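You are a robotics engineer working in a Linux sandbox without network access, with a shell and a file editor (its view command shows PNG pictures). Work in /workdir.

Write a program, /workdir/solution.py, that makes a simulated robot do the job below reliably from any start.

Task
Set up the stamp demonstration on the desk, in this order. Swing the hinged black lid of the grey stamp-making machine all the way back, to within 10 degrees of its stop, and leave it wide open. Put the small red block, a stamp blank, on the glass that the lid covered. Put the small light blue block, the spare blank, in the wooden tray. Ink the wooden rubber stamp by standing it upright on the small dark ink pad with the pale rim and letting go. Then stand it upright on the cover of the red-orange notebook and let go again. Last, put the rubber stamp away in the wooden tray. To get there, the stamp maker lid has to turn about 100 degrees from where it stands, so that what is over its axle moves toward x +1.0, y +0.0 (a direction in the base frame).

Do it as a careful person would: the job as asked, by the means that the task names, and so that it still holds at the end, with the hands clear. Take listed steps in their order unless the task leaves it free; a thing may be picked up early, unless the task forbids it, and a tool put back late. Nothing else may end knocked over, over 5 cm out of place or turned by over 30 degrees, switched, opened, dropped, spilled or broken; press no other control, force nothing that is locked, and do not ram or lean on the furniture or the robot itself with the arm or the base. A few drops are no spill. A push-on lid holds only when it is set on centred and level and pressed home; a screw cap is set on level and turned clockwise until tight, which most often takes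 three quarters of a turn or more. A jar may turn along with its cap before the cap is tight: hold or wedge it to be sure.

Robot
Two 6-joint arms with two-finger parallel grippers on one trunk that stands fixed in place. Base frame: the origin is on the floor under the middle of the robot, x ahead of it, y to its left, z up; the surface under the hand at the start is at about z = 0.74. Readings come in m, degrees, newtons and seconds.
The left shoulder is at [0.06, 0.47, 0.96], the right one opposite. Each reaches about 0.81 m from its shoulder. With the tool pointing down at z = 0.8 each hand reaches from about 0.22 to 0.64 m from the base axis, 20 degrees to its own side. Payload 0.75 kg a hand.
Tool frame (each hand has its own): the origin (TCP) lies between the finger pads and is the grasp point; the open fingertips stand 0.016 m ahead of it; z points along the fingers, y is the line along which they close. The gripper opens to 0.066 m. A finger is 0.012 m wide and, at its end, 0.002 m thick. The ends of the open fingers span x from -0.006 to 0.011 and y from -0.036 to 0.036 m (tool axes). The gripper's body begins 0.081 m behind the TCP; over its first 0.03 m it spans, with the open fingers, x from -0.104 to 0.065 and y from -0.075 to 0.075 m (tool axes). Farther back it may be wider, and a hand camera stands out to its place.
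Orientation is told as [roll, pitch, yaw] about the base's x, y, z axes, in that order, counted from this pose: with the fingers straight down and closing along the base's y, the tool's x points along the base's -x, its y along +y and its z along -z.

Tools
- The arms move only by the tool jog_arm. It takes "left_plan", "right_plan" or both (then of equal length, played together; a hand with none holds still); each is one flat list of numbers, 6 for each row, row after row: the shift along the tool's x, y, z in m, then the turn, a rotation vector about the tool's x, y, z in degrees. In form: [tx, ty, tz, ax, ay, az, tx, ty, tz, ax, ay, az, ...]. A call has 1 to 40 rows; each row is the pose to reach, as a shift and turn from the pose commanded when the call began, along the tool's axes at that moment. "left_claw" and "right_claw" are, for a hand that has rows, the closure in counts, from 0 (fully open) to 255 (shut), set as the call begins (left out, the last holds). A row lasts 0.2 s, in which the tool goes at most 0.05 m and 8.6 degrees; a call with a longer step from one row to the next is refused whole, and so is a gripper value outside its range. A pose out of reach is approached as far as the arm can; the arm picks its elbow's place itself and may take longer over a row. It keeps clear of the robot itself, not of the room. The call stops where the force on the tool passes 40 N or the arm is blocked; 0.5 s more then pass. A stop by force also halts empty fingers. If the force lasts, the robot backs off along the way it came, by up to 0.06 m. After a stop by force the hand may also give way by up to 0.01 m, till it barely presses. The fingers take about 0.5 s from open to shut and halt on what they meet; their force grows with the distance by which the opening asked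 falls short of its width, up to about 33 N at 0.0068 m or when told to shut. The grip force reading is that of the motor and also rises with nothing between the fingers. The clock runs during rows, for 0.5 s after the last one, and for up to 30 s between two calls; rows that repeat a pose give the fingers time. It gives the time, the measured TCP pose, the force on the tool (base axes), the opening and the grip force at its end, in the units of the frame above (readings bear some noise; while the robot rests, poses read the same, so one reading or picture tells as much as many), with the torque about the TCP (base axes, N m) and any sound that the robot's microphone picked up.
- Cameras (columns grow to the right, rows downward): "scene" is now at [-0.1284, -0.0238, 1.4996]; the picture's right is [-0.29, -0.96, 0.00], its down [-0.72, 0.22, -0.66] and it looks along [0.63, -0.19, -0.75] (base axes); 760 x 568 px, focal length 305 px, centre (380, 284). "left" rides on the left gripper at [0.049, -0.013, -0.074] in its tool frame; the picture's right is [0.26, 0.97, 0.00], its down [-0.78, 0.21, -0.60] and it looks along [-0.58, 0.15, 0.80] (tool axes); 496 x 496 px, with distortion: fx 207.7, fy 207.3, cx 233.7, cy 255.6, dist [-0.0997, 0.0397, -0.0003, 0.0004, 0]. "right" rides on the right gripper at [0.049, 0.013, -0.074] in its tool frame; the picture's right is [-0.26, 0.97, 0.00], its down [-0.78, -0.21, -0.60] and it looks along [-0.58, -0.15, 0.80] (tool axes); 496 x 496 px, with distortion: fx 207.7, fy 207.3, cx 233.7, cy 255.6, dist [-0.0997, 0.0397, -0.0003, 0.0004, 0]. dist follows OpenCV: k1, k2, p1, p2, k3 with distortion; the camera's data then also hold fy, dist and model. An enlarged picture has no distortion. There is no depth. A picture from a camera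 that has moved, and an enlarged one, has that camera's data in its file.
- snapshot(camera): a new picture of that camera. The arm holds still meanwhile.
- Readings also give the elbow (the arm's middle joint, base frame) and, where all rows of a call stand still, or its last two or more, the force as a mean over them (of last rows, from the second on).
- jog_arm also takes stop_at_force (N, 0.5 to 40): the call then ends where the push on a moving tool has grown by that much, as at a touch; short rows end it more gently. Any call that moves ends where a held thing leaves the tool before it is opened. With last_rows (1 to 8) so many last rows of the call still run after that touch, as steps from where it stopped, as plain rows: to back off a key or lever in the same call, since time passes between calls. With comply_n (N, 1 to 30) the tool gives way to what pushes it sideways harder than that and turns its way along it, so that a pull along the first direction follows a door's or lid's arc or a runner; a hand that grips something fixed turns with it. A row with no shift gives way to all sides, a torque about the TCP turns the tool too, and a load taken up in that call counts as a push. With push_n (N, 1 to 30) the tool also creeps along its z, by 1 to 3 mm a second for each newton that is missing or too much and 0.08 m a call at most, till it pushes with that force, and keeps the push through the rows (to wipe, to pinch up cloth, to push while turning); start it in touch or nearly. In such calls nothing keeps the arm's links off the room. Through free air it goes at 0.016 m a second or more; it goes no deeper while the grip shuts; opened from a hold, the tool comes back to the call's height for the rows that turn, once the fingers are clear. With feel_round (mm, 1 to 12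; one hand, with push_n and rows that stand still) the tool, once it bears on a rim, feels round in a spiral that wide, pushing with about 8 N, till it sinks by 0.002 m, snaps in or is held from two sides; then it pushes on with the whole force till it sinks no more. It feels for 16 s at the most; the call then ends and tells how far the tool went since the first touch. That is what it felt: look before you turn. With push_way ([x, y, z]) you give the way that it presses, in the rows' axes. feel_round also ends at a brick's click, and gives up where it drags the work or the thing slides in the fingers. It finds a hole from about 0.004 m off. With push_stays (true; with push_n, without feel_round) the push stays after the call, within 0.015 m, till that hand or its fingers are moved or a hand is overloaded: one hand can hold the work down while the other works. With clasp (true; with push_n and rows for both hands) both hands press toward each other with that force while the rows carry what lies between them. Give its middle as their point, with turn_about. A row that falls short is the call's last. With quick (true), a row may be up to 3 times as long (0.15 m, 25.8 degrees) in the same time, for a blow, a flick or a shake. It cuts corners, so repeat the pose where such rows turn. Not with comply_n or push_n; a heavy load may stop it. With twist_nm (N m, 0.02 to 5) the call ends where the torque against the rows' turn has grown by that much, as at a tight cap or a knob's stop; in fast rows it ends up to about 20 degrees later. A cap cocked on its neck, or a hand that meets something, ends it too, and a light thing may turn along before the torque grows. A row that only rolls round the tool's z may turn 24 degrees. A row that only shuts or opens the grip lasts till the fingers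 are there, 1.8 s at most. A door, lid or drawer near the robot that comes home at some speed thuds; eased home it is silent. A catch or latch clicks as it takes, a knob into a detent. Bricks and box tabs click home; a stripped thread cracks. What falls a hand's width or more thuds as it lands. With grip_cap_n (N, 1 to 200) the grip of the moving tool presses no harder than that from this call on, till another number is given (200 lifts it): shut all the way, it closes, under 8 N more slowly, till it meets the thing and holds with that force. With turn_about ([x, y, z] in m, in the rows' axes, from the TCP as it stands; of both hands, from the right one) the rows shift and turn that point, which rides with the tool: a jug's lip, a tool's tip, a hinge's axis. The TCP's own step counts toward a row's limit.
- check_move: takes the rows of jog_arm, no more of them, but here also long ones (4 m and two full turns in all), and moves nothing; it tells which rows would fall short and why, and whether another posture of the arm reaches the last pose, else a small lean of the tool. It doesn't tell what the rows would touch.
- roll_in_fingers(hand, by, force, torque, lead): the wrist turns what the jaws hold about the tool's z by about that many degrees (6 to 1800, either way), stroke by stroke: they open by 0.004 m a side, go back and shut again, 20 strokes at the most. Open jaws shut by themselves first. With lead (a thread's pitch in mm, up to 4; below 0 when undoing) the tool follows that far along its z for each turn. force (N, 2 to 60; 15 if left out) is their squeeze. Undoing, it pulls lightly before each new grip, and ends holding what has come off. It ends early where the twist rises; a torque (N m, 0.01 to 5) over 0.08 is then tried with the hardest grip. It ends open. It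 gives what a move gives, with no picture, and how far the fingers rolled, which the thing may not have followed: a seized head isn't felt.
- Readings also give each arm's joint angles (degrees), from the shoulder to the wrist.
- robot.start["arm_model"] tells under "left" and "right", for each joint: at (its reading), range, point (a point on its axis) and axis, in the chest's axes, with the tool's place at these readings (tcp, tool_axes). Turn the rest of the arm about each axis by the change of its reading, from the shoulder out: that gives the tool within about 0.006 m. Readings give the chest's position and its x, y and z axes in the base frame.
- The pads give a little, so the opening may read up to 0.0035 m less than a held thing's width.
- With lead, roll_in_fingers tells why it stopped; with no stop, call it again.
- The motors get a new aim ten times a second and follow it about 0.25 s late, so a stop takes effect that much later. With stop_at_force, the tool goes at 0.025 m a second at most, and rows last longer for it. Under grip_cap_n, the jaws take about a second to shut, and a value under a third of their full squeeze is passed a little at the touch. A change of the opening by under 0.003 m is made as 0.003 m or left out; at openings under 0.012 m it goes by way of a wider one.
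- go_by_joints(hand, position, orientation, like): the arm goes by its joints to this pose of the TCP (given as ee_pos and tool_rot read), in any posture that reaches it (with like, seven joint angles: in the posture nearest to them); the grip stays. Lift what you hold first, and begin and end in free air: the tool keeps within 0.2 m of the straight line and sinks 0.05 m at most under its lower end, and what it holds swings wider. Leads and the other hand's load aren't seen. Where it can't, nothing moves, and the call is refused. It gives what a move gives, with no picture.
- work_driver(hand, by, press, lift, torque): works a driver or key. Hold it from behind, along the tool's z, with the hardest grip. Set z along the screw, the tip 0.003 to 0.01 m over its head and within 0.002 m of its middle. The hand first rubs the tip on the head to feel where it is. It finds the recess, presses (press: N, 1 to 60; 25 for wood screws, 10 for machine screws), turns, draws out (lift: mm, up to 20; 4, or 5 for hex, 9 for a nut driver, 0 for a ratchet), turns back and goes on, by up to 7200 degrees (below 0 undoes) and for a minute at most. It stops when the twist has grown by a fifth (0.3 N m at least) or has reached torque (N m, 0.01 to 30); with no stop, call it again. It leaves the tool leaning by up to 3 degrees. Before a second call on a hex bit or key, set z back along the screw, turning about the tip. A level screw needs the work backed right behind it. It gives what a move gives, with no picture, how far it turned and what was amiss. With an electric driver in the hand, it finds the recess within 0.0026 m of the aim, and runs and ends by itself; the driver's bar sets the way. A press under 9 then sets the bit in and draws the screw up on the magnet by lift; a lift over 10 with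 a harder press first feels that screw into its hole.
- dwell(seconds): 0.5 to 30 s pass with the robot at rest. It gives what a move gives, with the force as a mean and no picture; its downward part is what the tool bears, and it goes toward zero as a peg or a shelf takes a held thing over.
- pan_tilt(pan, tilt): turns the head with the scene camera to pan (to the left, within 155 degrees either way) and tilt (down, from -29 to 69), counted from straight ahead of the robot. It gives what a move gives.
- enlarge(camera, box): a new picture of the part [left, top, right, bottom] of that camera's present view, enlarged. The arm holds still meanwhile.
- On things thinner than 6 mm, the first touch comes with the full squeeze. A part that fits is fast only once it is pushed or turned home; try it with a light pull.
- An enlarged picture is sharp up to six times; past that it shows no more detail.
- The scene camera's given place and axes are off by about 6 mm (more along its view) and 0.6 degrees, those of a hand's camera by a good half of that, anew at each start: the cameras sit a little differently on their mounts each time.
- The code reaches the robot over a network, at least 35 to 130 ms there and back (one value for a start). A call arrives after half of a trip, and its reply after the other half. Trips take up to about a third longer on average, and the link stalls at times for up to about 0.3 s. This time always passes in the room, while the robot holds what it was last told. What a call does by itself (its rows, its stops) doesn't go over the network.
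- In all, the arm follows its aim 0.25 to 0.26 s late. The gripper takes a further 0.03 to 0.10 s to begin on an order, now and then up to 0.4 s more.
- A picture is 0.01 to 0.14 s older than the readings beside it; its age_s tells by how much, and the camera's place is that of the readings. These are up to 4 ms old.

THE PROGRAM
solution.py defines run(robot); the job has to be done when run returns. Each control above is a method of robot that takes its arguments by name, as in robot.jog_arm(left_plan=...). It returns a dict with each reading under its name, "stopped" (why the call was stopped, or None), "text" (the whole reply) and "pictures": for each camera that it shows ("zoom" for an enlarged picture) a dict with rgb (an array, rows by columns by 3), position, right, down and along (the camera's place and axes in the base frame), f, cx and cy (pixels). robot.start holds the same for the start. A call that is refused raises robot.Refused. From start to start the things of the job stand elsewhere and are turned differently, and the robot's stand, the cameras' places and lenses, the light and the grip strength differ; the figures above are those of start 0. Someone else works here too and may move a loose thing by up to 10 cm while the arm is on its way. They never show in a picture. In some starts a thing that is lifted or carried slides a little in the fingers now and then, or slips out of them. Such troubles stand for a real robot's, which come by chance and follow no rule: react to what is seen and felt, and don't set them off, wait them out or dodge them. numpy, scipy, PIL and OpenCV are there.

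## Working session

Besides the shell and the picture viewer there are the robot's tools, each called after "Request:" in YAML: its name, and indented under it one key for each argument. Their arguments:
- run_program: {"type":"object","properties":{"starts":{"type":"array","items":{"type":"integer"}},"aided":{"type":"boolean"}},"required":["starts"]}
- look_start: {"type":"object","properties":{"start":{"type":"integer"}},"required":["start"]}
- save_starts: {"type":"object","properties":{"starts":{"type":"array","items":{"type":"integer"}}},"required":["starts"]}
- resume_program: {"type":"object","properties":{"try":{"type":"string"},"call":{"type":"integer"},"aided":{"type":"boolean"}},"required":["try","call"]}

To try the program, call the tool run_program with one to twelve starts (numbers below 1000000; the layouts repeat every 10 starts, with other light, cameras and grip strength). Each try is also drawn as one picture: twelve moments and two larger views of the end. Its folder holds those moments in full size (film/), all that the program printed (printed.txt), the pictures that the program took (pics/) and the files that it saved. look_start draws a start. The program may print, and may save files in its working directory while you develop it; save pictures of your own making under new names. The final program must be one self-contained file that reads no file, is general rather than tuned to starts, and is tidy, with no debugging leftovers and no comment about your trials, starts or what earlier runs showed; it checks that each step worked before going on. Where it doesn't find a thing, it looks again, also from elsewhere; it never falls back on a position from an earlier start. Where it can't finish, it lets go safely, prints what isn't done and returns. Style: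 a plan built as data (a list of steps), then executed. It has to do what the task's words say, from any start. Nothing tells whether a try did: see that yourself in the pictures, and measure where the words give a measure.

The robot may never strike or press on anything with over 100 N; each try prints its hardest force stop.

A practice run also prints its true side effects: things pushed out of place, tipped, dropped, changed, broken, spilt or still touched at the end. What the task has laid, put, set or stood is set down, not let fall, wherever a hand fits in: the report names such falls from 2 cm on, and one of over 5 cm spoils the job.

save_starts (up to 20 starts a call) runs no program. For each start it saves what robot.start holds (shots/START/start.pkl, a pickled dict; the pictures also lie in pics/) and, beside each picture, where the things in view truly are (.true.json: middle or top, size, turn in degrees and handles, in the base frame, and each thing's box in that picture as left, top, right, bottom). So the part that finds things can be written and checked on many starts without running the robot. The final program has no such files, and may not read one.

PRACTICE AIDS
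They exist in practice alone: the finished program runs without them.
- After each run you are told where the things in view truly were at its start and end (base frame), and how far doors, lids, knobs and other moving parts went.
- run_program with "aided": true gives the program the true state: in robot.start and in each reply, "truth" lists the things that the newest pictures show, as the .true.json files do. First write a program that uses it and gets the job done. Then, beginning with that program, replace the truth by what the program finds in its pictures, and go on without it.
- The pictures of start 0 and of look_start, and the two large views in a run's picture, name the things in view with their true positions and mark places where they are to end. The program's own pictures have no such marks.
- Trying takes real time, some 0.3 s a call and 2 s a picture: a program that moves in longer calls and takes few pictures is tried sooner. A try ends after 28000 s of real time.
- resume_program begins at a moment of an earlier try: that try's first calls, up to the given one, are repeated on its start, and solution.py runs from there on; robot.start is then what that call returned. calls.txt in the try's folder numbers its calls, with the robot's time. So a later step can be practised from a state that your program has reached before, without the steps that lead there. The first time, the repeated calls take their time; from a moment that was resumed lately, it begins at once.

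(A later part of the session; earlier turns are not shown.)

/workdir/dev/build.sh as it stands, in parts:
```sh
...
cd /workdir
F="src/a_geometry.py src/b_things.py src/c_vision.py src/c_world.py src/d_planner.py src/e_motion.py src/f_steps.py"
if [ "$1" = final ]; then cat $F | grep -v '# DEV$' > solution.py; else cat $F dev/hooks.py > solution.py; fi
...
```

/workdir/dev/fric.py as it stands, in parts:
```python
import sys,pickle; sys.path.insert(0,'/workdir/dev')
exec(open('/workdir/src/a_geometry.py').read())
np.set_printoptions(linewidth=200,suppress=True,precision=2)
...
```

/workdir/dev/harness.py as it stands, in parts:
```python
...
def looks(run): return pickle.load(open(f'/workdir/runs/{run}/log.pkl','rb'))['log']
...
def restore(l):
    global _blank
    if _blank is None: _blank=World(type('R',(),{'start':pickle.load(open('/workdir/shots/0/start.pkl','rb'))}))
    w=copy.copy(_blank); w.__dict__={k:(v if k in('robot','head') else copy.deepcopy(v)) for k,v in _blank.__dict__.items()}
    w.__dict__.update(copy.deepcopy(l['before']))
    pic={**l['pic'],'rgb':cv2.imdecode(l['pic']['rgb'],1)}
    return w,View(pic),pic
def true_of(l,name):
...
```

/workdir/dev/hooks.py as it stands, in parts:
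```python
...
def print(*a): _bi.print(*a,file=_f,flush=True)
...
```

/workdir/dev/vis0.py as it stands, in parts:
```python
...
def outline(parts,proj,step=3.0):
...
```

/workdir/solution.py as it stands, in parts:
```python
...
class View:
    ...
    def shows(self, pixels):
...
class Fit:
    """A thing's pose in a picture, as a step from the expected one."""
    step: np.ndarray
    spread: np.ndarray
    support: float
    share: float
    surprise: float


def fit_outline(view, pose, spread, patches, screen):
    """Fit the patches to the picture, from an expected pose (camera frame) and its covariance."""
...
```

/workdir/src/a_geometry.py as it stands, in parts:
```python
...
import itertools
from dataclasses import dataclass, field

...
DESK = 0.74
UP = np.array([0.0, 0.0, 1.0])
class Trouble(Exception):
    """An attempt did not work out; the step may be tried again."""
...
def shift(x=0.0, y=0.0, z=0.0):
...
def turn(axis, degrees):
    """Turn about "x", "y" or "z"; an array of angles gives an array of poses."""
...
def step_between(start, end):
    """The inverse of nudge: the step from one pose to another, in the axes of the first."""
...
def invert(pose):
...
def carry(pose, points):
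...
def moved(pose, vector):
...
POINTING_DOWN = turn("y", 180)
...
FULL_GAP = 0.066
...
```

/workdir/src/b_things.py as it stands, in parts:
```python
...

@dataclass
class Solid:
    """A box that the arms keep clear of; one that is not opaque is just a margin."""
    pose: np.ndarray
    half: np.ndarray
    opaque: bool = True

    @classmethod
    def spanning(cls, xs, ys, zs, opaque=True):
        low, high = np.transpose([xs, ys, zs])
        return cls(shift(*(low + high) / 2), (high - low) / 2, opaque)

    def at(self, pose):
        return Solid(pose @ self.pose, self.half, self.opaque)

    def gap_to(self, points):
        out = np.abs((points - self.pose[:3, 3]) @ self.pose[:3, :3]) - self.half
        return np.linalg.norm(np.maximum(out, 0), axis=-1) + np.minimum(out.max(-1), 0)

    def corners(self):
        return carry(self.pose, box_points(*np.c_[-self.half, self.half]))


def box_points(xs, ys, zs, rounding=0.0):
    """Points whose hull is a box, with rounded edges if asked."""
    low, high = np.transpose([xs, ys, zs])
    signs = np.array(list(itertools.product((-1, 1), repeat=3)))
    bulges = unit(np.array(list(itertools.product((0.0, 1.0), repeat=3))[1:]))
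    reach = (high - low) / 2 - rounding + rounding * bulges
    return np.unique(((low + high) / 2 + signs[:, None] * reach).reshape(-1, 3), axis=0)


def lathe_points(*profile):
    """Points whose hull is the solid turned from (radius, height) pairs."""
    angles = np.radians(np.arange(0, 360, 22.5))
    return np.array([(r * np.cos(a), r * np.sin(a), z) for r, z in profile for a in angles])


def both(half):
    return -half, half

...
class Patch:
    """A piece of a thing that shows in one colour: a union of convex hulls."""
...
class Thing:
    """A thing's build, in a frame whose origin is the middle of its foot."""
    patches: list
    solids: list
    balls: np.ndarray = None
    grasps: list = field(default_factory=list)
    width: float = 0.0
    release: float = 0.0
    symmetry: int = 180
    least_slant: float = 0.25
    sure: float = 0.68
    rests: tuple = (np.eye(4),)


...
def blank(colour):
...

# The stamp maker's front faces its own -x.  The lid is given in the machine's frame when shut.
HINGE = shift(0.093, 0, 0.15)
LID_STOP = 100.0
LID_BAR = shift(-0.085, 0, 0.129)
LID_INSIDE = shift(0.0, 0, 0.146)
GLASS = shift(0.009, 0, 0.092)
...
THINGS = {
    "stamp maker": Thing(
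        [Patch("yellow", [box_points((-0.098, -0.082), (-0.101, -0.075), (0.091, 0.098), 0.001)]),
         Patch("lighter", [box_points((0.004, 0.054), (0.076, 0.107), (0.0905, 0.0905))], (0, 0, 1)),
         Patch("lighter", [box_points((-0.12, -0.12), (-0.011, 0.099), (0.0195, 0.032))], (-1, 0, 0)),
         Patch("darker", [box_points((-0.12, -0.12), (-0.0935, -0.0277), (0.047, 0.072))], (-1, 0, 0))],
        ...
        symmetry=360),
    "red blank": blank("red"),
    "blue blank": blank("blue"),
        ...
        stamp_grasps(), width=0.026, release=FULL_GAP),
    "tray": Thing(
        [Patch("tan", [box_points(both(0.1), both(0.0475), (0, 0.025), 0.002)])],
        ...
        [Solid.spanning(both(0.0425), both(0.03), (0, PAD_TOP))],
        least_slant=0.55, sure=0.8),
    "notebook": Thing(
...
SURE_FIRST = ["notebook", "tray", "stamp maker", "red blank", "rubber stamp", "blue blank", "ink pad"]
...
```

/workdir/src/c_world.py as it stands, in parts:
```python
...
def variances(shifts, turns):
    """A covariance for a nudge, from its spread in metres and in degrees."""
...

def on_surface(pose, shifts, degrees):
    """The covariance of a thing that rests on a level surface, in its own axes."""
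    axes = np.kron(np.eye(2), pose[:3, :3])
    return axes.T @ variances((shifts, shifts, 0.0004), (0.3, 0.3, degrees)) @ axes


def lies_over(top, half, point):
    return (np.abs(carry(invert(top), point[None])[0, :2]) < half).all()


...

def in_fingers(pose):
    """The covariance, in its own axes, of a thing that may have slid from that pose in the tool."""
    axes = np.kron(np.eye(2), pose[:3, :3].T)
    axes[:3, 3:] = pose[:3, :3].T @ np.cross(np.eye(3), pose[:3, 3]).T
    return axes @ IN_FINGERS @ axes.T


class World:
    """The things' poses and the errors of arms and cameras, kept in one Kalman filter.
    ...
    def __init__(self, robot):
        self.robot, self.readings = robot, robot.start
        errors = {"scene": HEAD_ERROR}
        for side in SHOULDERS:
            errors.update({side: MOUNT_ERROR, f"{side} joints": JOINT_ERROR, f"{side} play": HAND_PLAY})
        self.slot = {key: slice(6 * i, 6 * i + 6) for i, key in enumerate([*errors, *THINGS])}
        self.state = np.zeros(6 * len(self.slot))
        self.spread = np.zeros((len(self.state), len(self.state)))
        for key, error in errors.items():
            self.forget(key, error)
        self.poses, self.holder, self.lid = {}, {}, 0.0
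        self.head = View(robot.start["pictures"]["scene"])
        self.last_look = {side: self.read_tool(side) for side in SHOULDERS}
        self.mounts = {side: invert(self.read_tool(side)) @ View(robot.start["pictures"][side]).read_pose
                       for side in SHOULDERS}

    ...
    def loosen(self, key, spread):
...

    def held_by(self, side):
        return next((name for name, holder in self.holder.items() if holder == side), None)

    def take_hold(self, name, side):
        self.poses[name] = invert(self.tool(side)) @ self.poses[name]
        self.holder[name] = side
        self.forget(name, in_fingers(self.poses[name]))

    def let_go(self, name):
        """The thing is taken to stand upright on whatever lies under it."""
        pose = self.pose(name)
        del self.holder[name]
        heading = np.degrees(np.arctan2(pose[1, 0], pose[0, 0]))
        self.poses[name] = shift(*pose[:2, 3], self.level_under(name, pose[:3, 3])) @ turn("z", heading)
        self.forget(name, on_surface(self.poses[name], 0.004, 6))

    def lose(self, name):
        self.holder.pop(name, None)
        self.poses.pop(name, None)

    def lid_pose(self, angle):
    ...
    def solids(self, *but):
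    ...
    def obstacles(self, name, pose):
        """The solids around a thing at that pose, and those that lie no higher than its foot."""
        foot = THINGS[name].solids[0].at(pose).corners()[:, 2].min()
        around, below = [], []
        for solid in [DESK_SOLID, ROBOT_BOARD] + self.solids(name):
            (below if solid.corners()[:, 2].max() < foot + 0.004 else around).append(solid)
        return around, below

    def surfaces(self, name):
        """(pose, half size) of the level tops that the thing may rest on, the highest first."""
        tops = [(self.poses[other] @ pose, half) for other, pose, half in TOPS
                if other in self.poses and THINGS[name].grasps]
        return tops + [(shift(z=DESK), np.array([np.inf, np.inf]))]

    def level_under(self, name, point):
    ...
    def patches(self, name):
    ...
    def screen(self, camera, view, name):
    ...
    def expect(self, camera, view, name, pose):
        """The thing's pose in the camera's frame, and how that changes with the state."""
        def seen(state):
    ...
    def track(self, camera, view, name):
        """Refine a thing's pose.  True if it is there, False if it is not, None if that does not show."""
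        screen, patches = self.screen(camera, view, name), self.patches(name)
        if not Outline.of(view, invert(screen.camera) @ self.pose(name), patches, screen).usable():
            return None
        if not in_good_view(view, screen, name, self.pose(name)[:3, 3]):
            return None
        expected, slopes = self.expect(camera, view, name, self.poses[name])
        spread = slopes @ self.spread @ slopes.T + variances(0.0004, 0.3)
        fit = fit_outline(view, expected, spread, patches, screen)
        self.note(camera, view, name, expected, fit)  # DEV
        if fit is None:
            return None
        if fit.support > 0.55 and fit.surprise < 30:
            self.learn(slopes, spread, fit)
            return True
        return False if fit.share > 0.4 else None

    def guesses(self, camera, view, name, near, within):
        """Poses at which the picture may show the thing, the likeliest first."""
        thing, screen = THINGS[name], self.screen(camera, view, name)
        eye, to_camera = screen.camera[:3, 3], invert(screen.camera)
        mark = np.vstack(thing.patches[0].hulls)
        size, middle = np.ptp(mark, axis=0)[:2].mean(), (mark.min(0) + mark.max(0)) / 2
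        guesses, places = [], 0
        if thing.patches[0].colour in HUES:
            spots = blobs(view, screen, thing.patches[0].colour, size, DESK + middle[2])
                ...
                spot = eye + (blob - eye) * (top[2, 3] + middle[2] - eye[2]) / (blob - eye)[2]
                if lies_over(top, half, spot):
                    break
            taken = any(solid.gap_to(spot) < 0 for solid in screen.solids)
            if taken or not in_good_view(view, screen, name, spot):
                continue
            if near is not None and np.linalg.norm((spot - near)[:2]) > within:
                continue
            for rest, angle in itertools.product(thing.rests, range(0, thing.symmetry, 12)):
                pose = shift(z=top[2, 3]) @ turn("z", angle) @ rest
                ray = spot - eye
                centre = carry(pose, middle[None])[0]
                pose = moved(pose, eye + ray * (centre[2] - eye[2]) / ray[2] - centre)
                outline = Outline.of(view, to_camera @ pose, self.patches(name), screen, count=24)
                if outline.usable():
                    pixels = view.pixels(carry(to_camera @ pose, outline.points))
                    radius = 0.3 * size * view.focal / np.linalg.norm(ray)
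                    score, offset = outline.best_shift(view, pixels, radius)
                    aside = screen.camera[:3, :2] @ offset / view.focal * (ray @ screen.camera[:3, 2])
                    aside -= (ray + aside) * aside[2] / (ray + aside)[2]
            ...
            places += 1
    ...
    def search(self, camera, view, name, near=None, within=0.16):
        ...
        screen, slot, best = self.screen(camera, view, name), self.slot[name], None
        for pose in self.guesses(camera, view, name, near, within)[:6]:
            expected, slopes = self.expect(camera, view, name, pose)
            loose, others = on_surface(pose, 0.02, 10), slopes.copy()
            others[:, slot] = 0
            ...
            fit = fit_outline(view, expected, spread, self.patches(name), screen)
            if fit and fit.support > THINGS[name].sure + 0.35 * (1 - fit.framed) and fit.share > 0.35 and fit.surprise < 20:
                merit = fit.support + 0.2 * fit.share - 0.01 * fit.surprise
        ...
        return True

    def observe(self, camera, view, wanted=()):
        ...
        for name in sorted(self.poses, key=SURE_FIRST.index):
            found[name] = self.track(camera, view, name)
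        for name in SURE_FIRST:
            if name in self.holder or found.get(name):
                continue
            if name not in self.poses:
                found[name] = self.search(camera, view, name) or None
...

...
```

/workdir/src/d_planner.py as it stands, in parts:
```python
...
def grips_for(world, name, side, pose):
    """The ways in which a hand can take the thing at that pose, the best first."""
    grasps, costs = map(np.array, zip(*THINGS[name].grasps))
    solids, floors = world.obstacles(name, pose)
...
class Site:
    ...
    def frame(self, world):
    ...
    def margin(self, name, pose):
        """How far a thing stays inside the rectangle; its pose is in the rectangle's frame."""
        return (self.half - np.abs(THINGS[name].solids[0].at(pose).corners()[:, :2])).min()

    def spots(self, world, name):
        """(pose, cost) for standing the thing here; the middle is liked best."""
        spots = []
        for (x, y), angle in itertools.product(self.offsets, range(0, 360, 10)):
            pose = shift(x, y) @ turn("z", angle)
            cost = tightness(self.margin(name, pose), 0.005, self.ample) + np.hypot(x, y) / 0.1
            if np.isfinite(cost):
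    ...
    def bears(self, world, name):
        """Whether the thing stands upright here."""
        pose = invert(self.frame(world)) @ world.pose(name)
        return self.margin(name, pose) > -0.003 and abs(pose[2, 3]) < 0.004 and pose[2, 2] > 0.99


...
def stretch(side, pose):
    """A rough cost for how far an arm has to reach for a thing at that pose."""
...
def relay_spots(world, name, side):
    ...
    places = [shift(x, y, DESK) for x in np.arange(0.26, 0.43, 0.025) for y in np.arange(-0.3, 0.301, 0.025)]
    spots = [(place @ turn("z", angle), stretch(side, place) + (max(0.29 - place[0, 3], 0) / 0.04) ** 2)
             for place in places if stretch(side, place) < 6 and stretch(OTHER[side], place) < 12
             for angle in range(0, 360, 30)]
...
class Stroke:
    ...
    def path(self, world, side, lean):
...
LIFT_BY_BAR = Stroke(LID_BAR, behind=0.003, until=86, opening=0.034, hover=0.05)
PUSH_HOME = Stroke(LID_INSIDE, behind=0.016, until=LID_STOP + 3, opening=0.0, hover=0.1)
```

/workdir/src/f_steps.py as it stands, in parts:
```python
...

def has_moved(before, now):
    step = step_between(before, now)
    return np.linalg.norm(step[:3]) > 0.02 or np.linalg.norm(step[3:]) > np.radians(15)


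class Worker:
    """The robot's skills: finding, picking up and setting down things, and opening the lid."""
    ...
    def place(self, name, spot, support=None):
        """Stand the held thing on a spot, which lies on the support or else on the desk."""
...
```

```bash
cd /workdir && cat > tmp/d1.py <<'E'
import sys; sys.path.insert(0,'/workdir/dev')
from harness import *
L=looks('007_start3'); name='ink pad'; ims=[]
t=[true_of(l,name) for l in L if true_of(l,name)][0][0]
P=shift(*t['centre'][:2],t['foot_top_z'][0])@turn('z',t['yaw'])
for i in (1,46,47):
    l=L[i]; w,v,pic=restore(l); sc=w.screen(l['cam'],v,name); t0=time.time()
    b=dark_rectangles(v,sc,np.array([.0385,.026]),DESK+0.015); t1=time.time()
    d=np.linalg.norm((b-P[:3,3])[:,:2],axis=1)
    print(i,d.argmin(),len(b),d.min(),b[:4].round(3).tolist(),t1-t0)
    for g in w.guesses('scene',v,name,None,0)[:6]: print('   ',g[:3,3].round(3),np.degrees(np.arctan2(g[1,0],g[0,0])).round())
E
python3 tmp/d1.py
```

```text
1 0 90 0.0010000000000000842 [[0.22, 0.068, 0.755], [0.378, -0.002, 0.755], [0.416, -0.012, 0.755], [0.334, 0.338, 0.755]] 0.5022242069244385
    [0.594 0.152 0.74 ] 96.0
    [0.582 0.139 0.74 ] 0.0
    [ 0.378 -0.002  0.74 ] 0.0
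    [0.596 0.154 0.74 ] 84.0
    [ 0.381 -0.013  0.74 ] 84.0
    [ 0.38  -0.002  0.74 ] 12.0
46 3 43 0.0010000000000000842 [[0.422, -0.168, 0.755], [0.378, -0.002, 0.755], [0.396, -0.158, 0.755], [0.22, 0.068, 0.755]] 0.48120784759521484
    [0.503 0.142 0.74 ] 96.0
    [ 0.42  -0.167  0.74 ] 156.0
    [ 0.378 -0.002  0.74 ] 0.0
    [0.508 0.143 0.74 ] 108.0
    [0.526 0.131 0.74 ] 0.0
    [0.516 0.144 0.74 ] 84.0
47 2 75 0.0010000000000000842 [[0.378, -0.002, 0.755], [0.614, 0.154, 0.755], [0.22, 0.068, 0.755], [0.38, -0.014, 0.755]] 0.48505568504333496
```

Request:
save_starts:
  starts: [20,21,22,23,24,25,26,27,28,29,33,43,53,63,31,41,36,46,38,39]

```text
shots/20: start.pkl, pics/000_scene.true.json, pics/000_right.true.json, pics/000_left.true.json
shots/21: start.pkl, pics/000_scene.true.json, pics/000_right.true.json, pics/000_left.true.json
shots/22: start.pkl, pics/000_scene.true.json, pics/000_right.true.json, pics/000_left.true.json
shots/23: start.pkl, pics/000_scene.true.json, pics/000_right.true.json, pics/000_left.true.json
shots/24: start.pkl, pics/000_scene.true.json, pics/000_right.true.json, pics/000_left.true.json
shots/25: start.pkl, pics/000_scene.true.json, pics/000_right.true.json, pics/000_left.true.json
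shots/26: start.pkl, pics/000_scene.true.json, pics/000_right.true.json, pics/000_left.true.json
shots/27: start.pkl, pics/000_scene.true.json, pics/000_right.true.json, pics/000_left.true.json
shots/28: start.pkl, pics/000_scene.true.json, pics/000_right.true.json, pics/000_left.true.json
shots/29: start.pkl, pics/000_scene.true.json, pics/000_right.true.json, pics/000_left.true.json
shots/33: start.pkl, pics/000_scene.true.json, pics/000_right.true.json, pics/000_left.true.json
shots/43: start.pkl, pics/000_scene.true.json, pics/000_right.true.json, pics/000_left.true.json
shots/53: start.pkl, pics/000_scene.true.json, pics/000_right.true.json, pics/000_left.true.json
shots/63: start.pkl, pics/000_scene.true.json, pics/000_right.true.json, pics/000_left.true.json
shots/31: start.pkl, pics/000_scene.true.json, pics/000_right.true.json, pics/000_left.true.json
shots/41: start.pkl, pics/000_scene.true.json, pics/000_right.true.json, pics/000_left.true.json
shots/36: start.pkl, pics/000_scene.true.json, pics/000_right.true.json, pics/000_left.true.json
shots/46: start.pkl, pics/000_scene.true.json, pics/000_right.true.json, pics/000_left.true.json
shots/38: start.pkl, pics/000_scene.true.json, pics/000_right.true.json, pics/000_left.true.json
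shots/39: start.pkl, pics/000_scene.true.json, pics/000_right.true.json, pics/000_left.true.json
```

```bash
cd /workdir && python3 - <<'E'
p='src/c_vision.py'; s=open(p).read()
s=s.replace("shown = view.shows(pixels) * cv2.resize(free.astype(np.float32), seen.shape[1::-1])","shown = view.shows(pixels) * cv2.resize(cv2.erode(free.astype(np.float32), None), seen.shape[1::-1])")
s=s.replace("(np.hypot(*slopes) + 0.1)","(np.hypot(*slopes) + 0.25)").replace("return peaks(places, merit, 0.15)","return peaks(places, merit, 0.12)")
s=s.replace('''    support: float
    share: float
    framed: float
''','''    support: float
    clearness: float
    share: float
    framed: float
''').replace("support, outline.share, outline.framed,\n               step @ prior @ step)","support, clear.mean(), outline.share,\n               outline.framed, step @ prior @ step)")
open(p,'w').write(s)
p='src/c_world.py'; s=open(p).read()
s=s.replace("screen, count=24)","screen, count=40)")
s=s.replace("if fit and fit.support > THINGS[name].sure + 0.35 * (1 - fit.framed) and fit.share > 0.35 and fit.surprise < 20:","if fit and convincing(fit, THINGS[name]):")
s=s.replace('''def in_fingers(pose):''','''def convincing(fit, thing):
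    """Whether a fit is good enough to take it for a thing whose place was not known."""
    return (fit.support > 0.68 + 0.35 * (1 - fit.framed) and fit.clearness > thing.least_clearness
            and fit.share > 0.35 and fit.surprise < 20)


def in_fingers(pose):''')
open(p,'w').write(s)
p='src/b_things.py'; s=open(p).read()
s=s.replace("    sure: float = 0.68\n","    least_clearness: float = 0.0\n").replace("least_slant=0.55, sure=0.8)","least_slant=0.55, least_clearness=0.85)")
open(p,'w').write(s)
E
python3 tmp/d1.py | grep -v '^   '
cat > dev/startvis.py <<'E'
import sys,os; sys.path.insert(0,'/workdir/dev')
from harness import *
for S in sorted(map(int,os.listdir('/workdir/shots')))[int(sys.argv[1])::2]:
    st=pickle.load(open(f'/workdir/shots/{S}/start.pkl','rb')); w=World(type('R',(),{'start':st}))
    T=json.load(open(f'/workdir/shots/{S}/pics/000_scene.true.json')); T=T['things'] if isinstance(T,dict) else T
    t=[t for t in T if t['name']=='ink pad']
    if not t: print(S,'no pad'); continue
    t=t[0]; P=shift(*t['centre'][:2],DESK)@turn('z',t['yaw']); v=w.head; sc=w.screen('scene',v,'ink pad')
    exp,sl=w.expect('scene',v,'ink pad',P); f=fit_outline(v,exp,sl@w.spread@sl.T+variances(.001,.5),w.patches('ink pad'),sc)
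    print(S,t['centre'][:2],f and np.round([f.support,f.clearness,f.share],2),end=' | ')
E
python3 dev/startvis.py 0; echo; python3 dev/startvis.py 1
```

```text
1 0 42 0.0010000000000000842 [[0.22, 0.068, 0.755], [0.378, -0.002, 0.755], [0.594, 0.154, 0.755], [0.334, 0.338, 0.755]] 0.5228424072265625
46 1 14 0.0010000000000000842 [[0.514, 0.142, 0.755], [0.22, 0.068, 0.755], [0.378, -0.002, 0.755], [0.21, 0.054, 0.755]] 0.4952049255371094
47 2 21 0.0010000000000000842 [[0.514, 0.142, 0.755], [0.378, -0.002, 0.755], [0.22, 0.068, 0.755], [0.614, 0.154, 0.755]] 0.49309587478637695
0 [0.31, -0.011] [0.66 0.63 0.97] | 2 [0.352, 0.031] [0.94 0.82 0.97] | 4 [0.343, -0.048] [1.   0.8  0.97] | 6 [0.383, -0.051] [0.71 0.58 0.97] | 8 [0.283, 0.08] [0.97 0.72 0.97] | 10 [0.31, -0.011] [0.86 0.74 0.97] | 12 [0.352, 0.031] [0.68 0.62 0.97] | 14 [0.343, -0.048] [0.93 0.73 0.96] | 16 [0.383, -0.051] [0.64 0.54 0.96] | 18 [0.283, 0.08] [0.97 0.82 0.97] | 20 [0.31, -0.011] [0.72 0.66 0.97] | 22 [0.352, 0.031] [0.73 0.65 0.96] | 24 [0.343, -0.048] [0.97 0.79 0.97] | 26 [0.383, -0.051] [0.76 0.59 0.97] | 28 [0.283, 0.08] [0.97 0.8  0.97] | 31 [0.235, 0.229] [1.   0.79 0.62] | 36 [0.383, -0.051] [0.73 0.6  0.96] | 39 [0.322, 0.165] [0.97 0.8  0.97] | 43 [0.219, 0.068] [0.94 0.88 0.47] | 53 [0.219, 0.068] [1.   0.93 0.48] | 
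1 [0.235, 0.229] [1.   0.86 0.62] | 3 [0.219, 0.068] [1.   0.94 0.47] | 5 [0.229, 0.086] [1.   0.92 0.56] | 7 [0.25, 0.142] [0.87 0.72 0.97] | 9 [0.322, 0.165] [0.97 0.78 0.97] | 11 [0.235, 0.229] [1.   0.81 0.61] | 13 [0.219, 0.068] [0.94 0.86 0.49] | 15 [0.229, 0.086] [1.   0.89 0.54] | 17 [0.25, 0.142] [0.76 0.65 0.97] | 19 [0.322, 0.165] [0.71 0.58 0.97] | 21 [0.235, 0.229] [1.   0.86 0.61] | 23 [0.219, 0.068] [1.   0.91 0.48] | 25 [0.229, 0.086] [1.   0.87 0.54] | 27 [0.25, 0.142] [0.68 0.6  0.97] | 29 [0.322, 0.165] [1.   0.79 0.97] | 33 [0.219, 0.068] [1.   0.88 0.5 ] | 38 [0.283, 0.08] [1.   0.75 0.97] | 41 [0.235, 0.229] [0.96 0.79 0.62] | 46 [0.383, -0.051] [0.56 0.52 0.96] | 63 [0.219, 0.068] [0.94 0.86 0.49] | 
```

```bash
cd /workdir && cp -r src tmp/src_v1 && python3 - <<'E'
def edit(p,*pairs):
    s=open(p).read()
    for a,b in pairs:
        assert s.count(a)==1,(p,a,s.count(a))
        s=s.replace(a,b)
    open(p,'w').write(s)

s=open('src/b_things.py').read()
i,j=s.index('@dataclass\nclass Thing:'),s.index("# The stamp maker's front faces")
s=s[:i]+'''@dataclass
class Thing:
    """A thing's build, in a frame whose origin is the middle of its foot."""
    patches: list
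    solids: list
    symmetry: int = 180
    least_slant: float = 0.25
    least_clearness: float = 0.0

    def rests(self):
        """The poses in which it can lie on a level top, the upright one first."""
        return [np.eye(4)]

    def rest_near(self, pose):
        return max(self.rests(), key=lambda rest: rest[2, :3] @ pose[2, :3])

    def corners(self, pose):
        return carry(pose, np.vstack([solid.corners() for solid in self.solids]))


class Portable(Thing):
    """A thing that is carried, and may therefore fall."""
    tumbles = ()

    def rests(self):
        rests = [np.eye(4)]
        for tumble in self.tumbles:
            corners = self.corners(tumble)
            middle = (corners.min(0) + corners.max(0)) / 2
            rests.append(moved(tumble, -np.r_[middle[:2], corners[:, 2].min()]))
        return rests


class Blank(Portable):
    tumbles = turn("x", 90), turn("x", 180), turn("y", 90)
    width, release = 0.034, 0.052
    balls = np.array([(x, y, z, 0.008) for x in (-0.024, -0.008, 0.008, 0.024)
                      for y in both(0.01) for z in (0.008, 0.03)])

    def __init__(self, colour):
        super().__init__([Patch(colour, [box_points(both(0.031), both(0.017), (0.008, 0.038), 0.005)])],
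                         [Solid.spanning(both(0.031), both(0.017), (0, 0.038))])

    def grasps(self, pose):
        """(tool pose in the blank's frame, cost): across its narrow sides, leaning if need be."""
        rest = self.rest_near(pose)
        height = self.corners(rest)[:, 2].max() - 0.013
        return [(invert(rest) @ shift(z=height + abs(lean) * 1.5e-4) @ turn("z", flip + skew) @ turn("x", lean)
                 @ turn("y", pitch) @ POINTING_DOWN,
                 (pitch / 60) ** 2 + (lean / 15) ** 2 + (skew / 14) ** 2)
                for flip in (0, 180) for pitch in range(-50, 51, 10)
                for lean in (0, -8, 8, -16, 16, -24, 24) for skew in (0, -10, 10)]

    def stance(self, pose):
        """The rest in which it is set down: a block may stay on the face on which it lay."""
        return self.rest_near(pose)


class Stamp(Portable):
    tumbles = turn("x", 93), turn("y", 90), turn("y", 112)
    width, release = 0.026, FULL_GAP
    balls = np.array([(x, y, 0.009, 0.009) for x in (-0.024, -0.008, 0.008, 0.024) for y in both(0.009)]
                     + [(0, 0, 0.06, 0.015)])

    def __init__(self):
        super().__init__(
            [Patch("brown", [box_points(both(0.032), both(0.017), (0.004, 0.022), 0.003),
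                             lathe_points((0.007, 0.022), (0.008, 0.045)),
                             lathe_points((0.008, 0.045), (0.015, 0.06), (0.011, 0.074))])],
            [Solid.spanning(both(0.032), both(0.017), (0, 0.022)),
             Solid.spanning(both(0.013), both(0.013), (0.022, 0.074))])

    def grasps(self, pose):
        """(tool pose in the stamp's frame, cost): on its knob, from any side; well above the desk."""
        knob = moved(shift(z=0.058), pose[2, :3] * (0.006 if pose[2, 2] < 0.5 else 0))
        return [(knob @ turn("z", around) @ turn("y", pitch) @ POINTING_DOWN, (pitch / 50) ** 2)
                for around in range(0, 360, 15) for pitch in range(-70, 71, 10)]

    def stance(self, pose):
        return np.eye(4)


'''+s[j:]
i,j=s.index('    "red blank": blank("red"),'),s.index('    "tray": Thing(')
s=s[:i]+'''    "red blank": Blank("red"),
    "blue blank": Blank("blue"),
    "rubber stamp": Stamp(),
'''+s[j:]
s=s.replace("LID_INSIDE = shift(0.0, 0, 0.146)","LID_INSIDE = shift(0.0, 0, 0.143)")
open('src/b_things.py','w').write(s)
edit('src/a_geometry.py',("from dataclasses import dataclass, field","from dataclasses import dataclass"))

edit('src/c_world.py',
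('''def on_surface(pose, shifts, degrees):
    """The covariance of a thing that rests on a level surface, in its own axes."""
    axes = np.kron(np.eye(2), pose[:3, :3])
    return axes.T @ variances((shifts, shifts, 0.0004), (0.3, 0.3, degrees)) @ axes
''','''def on_surface(pose, shifts, degrees, lean=0.3):
    """The covariance of a thing that rests on a level surface, in its own axes."""
    axes = np.kron(np.eye(2), pose[:3, :3])
    return axes.T @ variances((shifts, shifts, 0.0003 + 0.0003 * lean), (lean, lean, degrees)) @ axes
'''),
('''        self.poses, self.holder, self.lid = {}, {}, 0.0
''','''        self.poses, self.holder, self.lid = {}, {}, 0.0
        self.lost = {}  # where things were last seen that may have fallen since
'''),
('''        self.holder[name] = side
''','''        self.holder[name] = side
        self.lost.pop(name, None)
'''),
('''        """The thing is taken to stand upright on whatever lies under it."""
        pose = self.pose(name)
        del self.holder[name]
        heading = np.degrees(np.arctan2(pose[1, 0], pose[0, 0]))
        self.poses[name] = shift(*pose[:2, 3], self.level_under(name, pose[:3, 3])) @ turn("z", heading)
''','''        """The thing is taken to settle on whatever lies under it."""
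        rest = THINGS[name].rest_near(self.pose(name))
        foot = self.pose(name) @ invert(rest)
        del self.holder[name]
        heading = np.degrees(np.arctan2(foot[1, 0], foot[0, 0]))
        self.poses[name] = shift(*foot[:2, 3], self.level_under(name, foot[:3, 3])) @ turn("z", heading) @ rest
'''),
('''        self.holder.pop(name, None)
        self.poses.pop(name, None)
''','''        self.lost[name] = np.r_[self.pose(name)[:2, 3], DESK + 0.02]
        self.holder.pop(name, None)
        del self.poses[name]

    def layout(self):
        return {name: pose for name, pose in self.poses.items() if name not in self.holder}

    def confirm(self, layout):
        """Make sure that the things are still as they were when a move was planned."""
        for name, pose in self.layout().items():
            if name not in layout or has_moved(layout[name], pose):
                raise Trouble(f"the {name} has been moved")
'''),
('''def lies_over(top, half, point):''','''def has_moved(before, now):
    step = step_between(before, now)
    return np.linalg.norm(step[:3]) > 0.015 or np.linalg.norm(step[3:]) > np.radians(15)


def lies_over(top, half, point):'''),
("foot = THINGS[name].solids[0].at(pose).corners()[:, 2].min()","foot = THINGS[name].corners(pose)[:, 2].min()"),
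("if other in self.poses and THINGS[name].grasps]","if other in self.poses and isinstance(THINGS[name], Portable)]"),
("        if fit.support > 0.55 and fit.surprise < 30:\n","        if fit.support > 0.55 and fit.surprise < (30 if name == \"stamp maker\" else 14):\n"),
('''            for rest, angle in itertools.product(thing.rests, range(0, thing.symmetry, 12)):
                pose = shift(z=top[2, 3]) @ turn("z", angle) @ rest
                ray = spot - eye
''','''            for pose in self.stances(name):
                pose, ray = moved(pose, top[2, 3] * UP), spot - eye
'''),
('''    def guesses(self, camera, view, name, near, within):''','''    def stances(self, name):
        """The turns in which a thing may be found on a level top."""
        upright, *others = THINGS[name].rests()
        stances = [turn("z", angle) @ upright for angle in range(0, THINGS[name].symmetry, 12)]
        if name in self.lost:
            stances += [turn("z", angle) @ rest for rest in others for angle in range(0, 360, 15)]
        return stances

    def guesses(self, camera, view, name, near, within):'''),
('''        for pose in self.guesses(camera, view, name, near, within)[:6]:
''','''        fallen = name in self.lost and isinstance(THINGS[name], Portable)
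        for pose in self.guesses(camera, view, name, near, within)[:18 if fallen else 6]:
'''),
("on_surface(pose, 0.02, 10), slopes.copy()","on_surface(pose, 0.02, 10, 7 if fallen else 0.3), slopes.copy()"),
('''            found[name] = self.track(camera, view, name)
        for name in SURE_FIRST:''','''            found[name] = self.track(camera, view, name)
            if found[name] is False and name in self.holder:
                self.loosen(name, 8 * in_fingers(self.poses[name]))
                found[name] = self.track(camera, view, name)
        for name in SURE_FIRST:'''),
)
edit('src/d_planner.py',
("zip(*THINGS[name].grasps))","zip(*THINGS[name].grasps(pose)))"),
("return (self.half - np.abs(THINGS[name].solids[0].at(pose).corners()[:, :2])).min()","return (self.half - np.abs(THINGS[name].corners(pose)[:, :2])).min()"),
('''        spots = []
        for (x, y), angle in itertools.product(self.offsets, range(0, 360, 10)):
            pose = shift(x, y) @ turn("z", angle)
''','''        spots, stance = [], world.stance(name)
        for (x, y), angle in itertools.product(self.offsets, range(0, 360, 10)):
            pose = shift(x, y) @ turn("z", angle) @ stance
'''),
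('''        """Whether the thing stands upright here."""
        pose = invert(self.frame(world)) @ world.pose(name)
        return self.margin(name, pose) > -0.003 and abs(pose[2, 3]) < 0.004 and pose[2, 2] > 0.99
''','''        """Whether the thing stands here as it should."""
        pose = invert(self.frame(world)) @ world.pose(name)
        foot = pose @ invert(world.stance(name))
        return self.margin(name, pose) > -0.003 and abs(foot[2, 3]) < 0.005 and foot[2, 2] > 0.98
'''),
('''    spots = [(place @ turn("z", angle), stretch(side, place) + (max(0.29 - place[0, 3], 0) / 0.04) ** 2)
''','''    stance = world.stance(name)
    spots = [(place @ turn("z", angle) @ stance, stretch(side, place) + (max(0.29 - place[0, 3], 0) / 0.04) ** 2)
'''),
("until=LID_STOP + 3","until=LID_STOP + 1"),
)
edit('src/c_world.py',
('''    def held_by(self, side):''','''    def stance(self, name):
        return THINGS[name].stance(self.pose(name))

    def held_by(self, side):'''))
E
cat > src/e_motion_tail.txt <<'E'
E
rm src/e_motion_tail.txt; grep -n "stopped\|STOP\|force" runs/007_start2/log.txt | head; grep -n -B12 -A25 "no longer\|moved" runs/007_start1/log.txt | cut -c1-200 | head -70
```

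```text
76:      r t=75.8 n=21 p=[ 0.659 -0.068  0.996] lag=[-11.8   8.    1.7] 1.6 gap=0.0 q=[ 42.  47.  58. -85.  31.   5.] stopped in row 21 (right hand): the force on the tool passed its limit at 40 N (the readings are from after the stop); the commanded pose is now the measured one
64-  [13] scene ('red blank',) 0.3s note:1.00/1.0/1 stam:0.94/0.8/1 red :0.95/1.0/0 rubb:0.98/1.0/1 blue:0.82/0.9/0 ink *:-
65-         red blank: true [0.387, -0.251, 0.759] yaw 168.0 tilt 0 foot 0.74 err [ 1.9 -2.3 -0. ] -1 tilt~1
66-   way red blank direct 1.8102572338907965 right relay inf [None, np.float64(1.508250087193484)]
67-      r t=90.8 n=2 p=[ 0.318 -0.471  1.098] lag=[ 2.6 -0.6 -4.3] 1.2 gap=0.066 q=[ -1. -19. 102.   1.  97.  -1.] 
68-      r t=94.1 n=13 p=[ 0.399 -0.259  0.83 ] lag=[-2.   0.3  1.8] 0.5 gap=0.066 q=[18. 38. 89. 29. 84. 26.] 
69-        miss [-2.9  2.4 -4. ] [ 0.4  0.5  0.2  0.2 -0.3  0. ]
70-  [14] right ('red blank',) 0.2s note:1.00/1.0/2 red :0.99/1.0/28 rubb:0.91/1.0/14 blue:0.71/0.2/0 ink *:-
71-         red blank: true [0.393, -0.262, 0.759] yaw 168.0 tilt 0 foot 0.74 err [-3.8  5.  -2.1] -0 tilt~0
72-      r t=96.2 n=6 p=[ 0.395 -0.258  0.79 ] lag=[1.7 4.6 7.1] 0.7 gap=0.066 q=[18. 42. 90. 31. 79. 22.] 
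73-        miss [1.4 1.9 3.3] [ 0.1 -0.1 -0.6  0.1  0.7  0.2]
74-  [15] right ('red blank',) 0.3s note:0.99/0.6/3 red :0.00/1.0/0 rubb:0.84/1.0/1 red *:1.00/0.6/1 ink *:-
75-         red blank: true [0.418, -0.303, 0.759] yaw 165.0 tilt 0 foot 0.74 err [-0.1 -0.9  0.1] 0 tilt~0
76:put the red blank on the glass: the red blank is no longer where it was
77-      r t=99.3 n=10 p=[ 0.406 -0.27   0.851] lag=[ -5.9   1.3 -14.5] 2.0 gap=0.066 q=[16. 36. 87. 29. 88. 26.] 
78-        miss [-2.7 -2.  -7.6] [-0.2  0.7  0.7  0.1 -0.6 -0.2]
79-  [16] scene ('stamp maker',) 0.3s note:1.00/0.5/2 tray:0.97/0.8/0 stam:0.90/1.0/1 red :0.91/0.7/1 rubb:0.99/0.3/2 blue:0.91/0.8/0 ink *:-
80-  [17] scene ('red blank',) 0.3s note:1.00/0.9/1 stam:0.95/0.6/2 red :0.98/0.9/0 rubb:0.96/1.0/1 blue:0.75/0.8/0 ink *:-
81-         red blank: true [0.418, -0.303, 0.759] yaw 165.0 tilt 0 foot 0.74 err [-0.4 -2.4  0. ] -0 tilt~0
82-   way red blank direct 0.47455797656910925 right relay inf [None, np.float64(0.09414311364510791)]
83-      r t=101.4 n=2 p=[ 0.407 -0.271  0.851] lag=[ -5.3   1.  -13.8] 1.9 gap=0.066 q=[16. 36. 87. 29. 87. 26.] 
84-      r t=103.0 n=5 p=[ 0.426 -0.305  0.833] lag=[ -2.4   1.6 -10.9] 2.2 gap=0.066 q=[19. 31. 92. 12. 74. 29.] 
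85-        miss [ 0.6  2.4 -1.2] [ 0.1  0.7 -0.8  0.4  0.7 -0.1]
86-  [18] right ('red blank',) 0.1s red :0.98/1.0/0 rubb:0.99/0.5/1 blue:0.86/0.3/0 ink *:-
87-         red blank: true [0.418, -0.303, 0.759] yaw 165.0 tilt 0 foot 0.74 err [-0.2 -2.6  0. ] -0 tilt~0
88-      r t=105.3 n=7 p=[ 0.421 -0.306  0.791] lag=[3.  1.9 4.7] 0.8 gap=0.066 q=[19. 35. 96. 12. 66. 27.] 
89-        miss [ 1.1 -0.1  2.4] [ 0.  -0.6  0.3 -0.2 -0.5 -0.2]
90-  [19] right ('red blank',) 0.1s red :0.98/1.0/0 rubb:0.99/0.2/0 ink *:-
91-         red blank: true [0.418, -0.303, 0.759] yaw 165.0 tilt 0 foot 0.74 err [-0.2 -2.6  0.1] -0 tilt~0
92-      r t=107.0 n=4 p=[ 0.416 -0.303  0.764] lag=[1.9 3.7 4. ] 0.9 gap=0.066 q=[19. 38. 96. 13. 63. 27.] 
93-        miss [-1.6  2.4 -0.7] [ 0.3  0.   0.2  0.4 -0.2 -0.3]
94-  [20] right ('red blank',) 0.0s red :0.97/1.0/0 ink *:-
95-         red blank: true [0.418, -0.303, 0.759] yaw 165.0 tilt 0 foot 0.74 err [-0.2 -2.6  0. ] -0 tilt~0
96-      r t=108.2 n=2 p=[ 0.416 -0.307  0.765] lag=[-0.9  4.1  2.7] 1.0 gap=0.066 q=[19. 38. 96. 13. 64. 27.] 
97-        miss [-1.3 -1.2 -0.5] [-0.2 -0.   0.3  0.2  0.   0. ]
98-      r t=109.4 n=2 p=[ 0.417 -0.307  0.765] lag=[-0.8  3.9  2.7] 1.0 gap=0.0329 q=[19. 38. 96. 13. 64. 27.] 
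99-  [21] right ('red blank',) 0.0s red :0.99/0.6/0 ink *:-
100-         red blank: true [0.418, -0.303, 0.759] yaw 165.0 tilt 0 foot 0.74 err [-0.7 -2.3 -0.2] -0 tilt~1
101-      r t=112.0 n=9 p=[ 0.423 -0.311  0.829] lag=[ -6.3   1.3 -14.8] 2.2 gap=0.0329 q=[18. 31. 93. 12. 74. 29.] 
```

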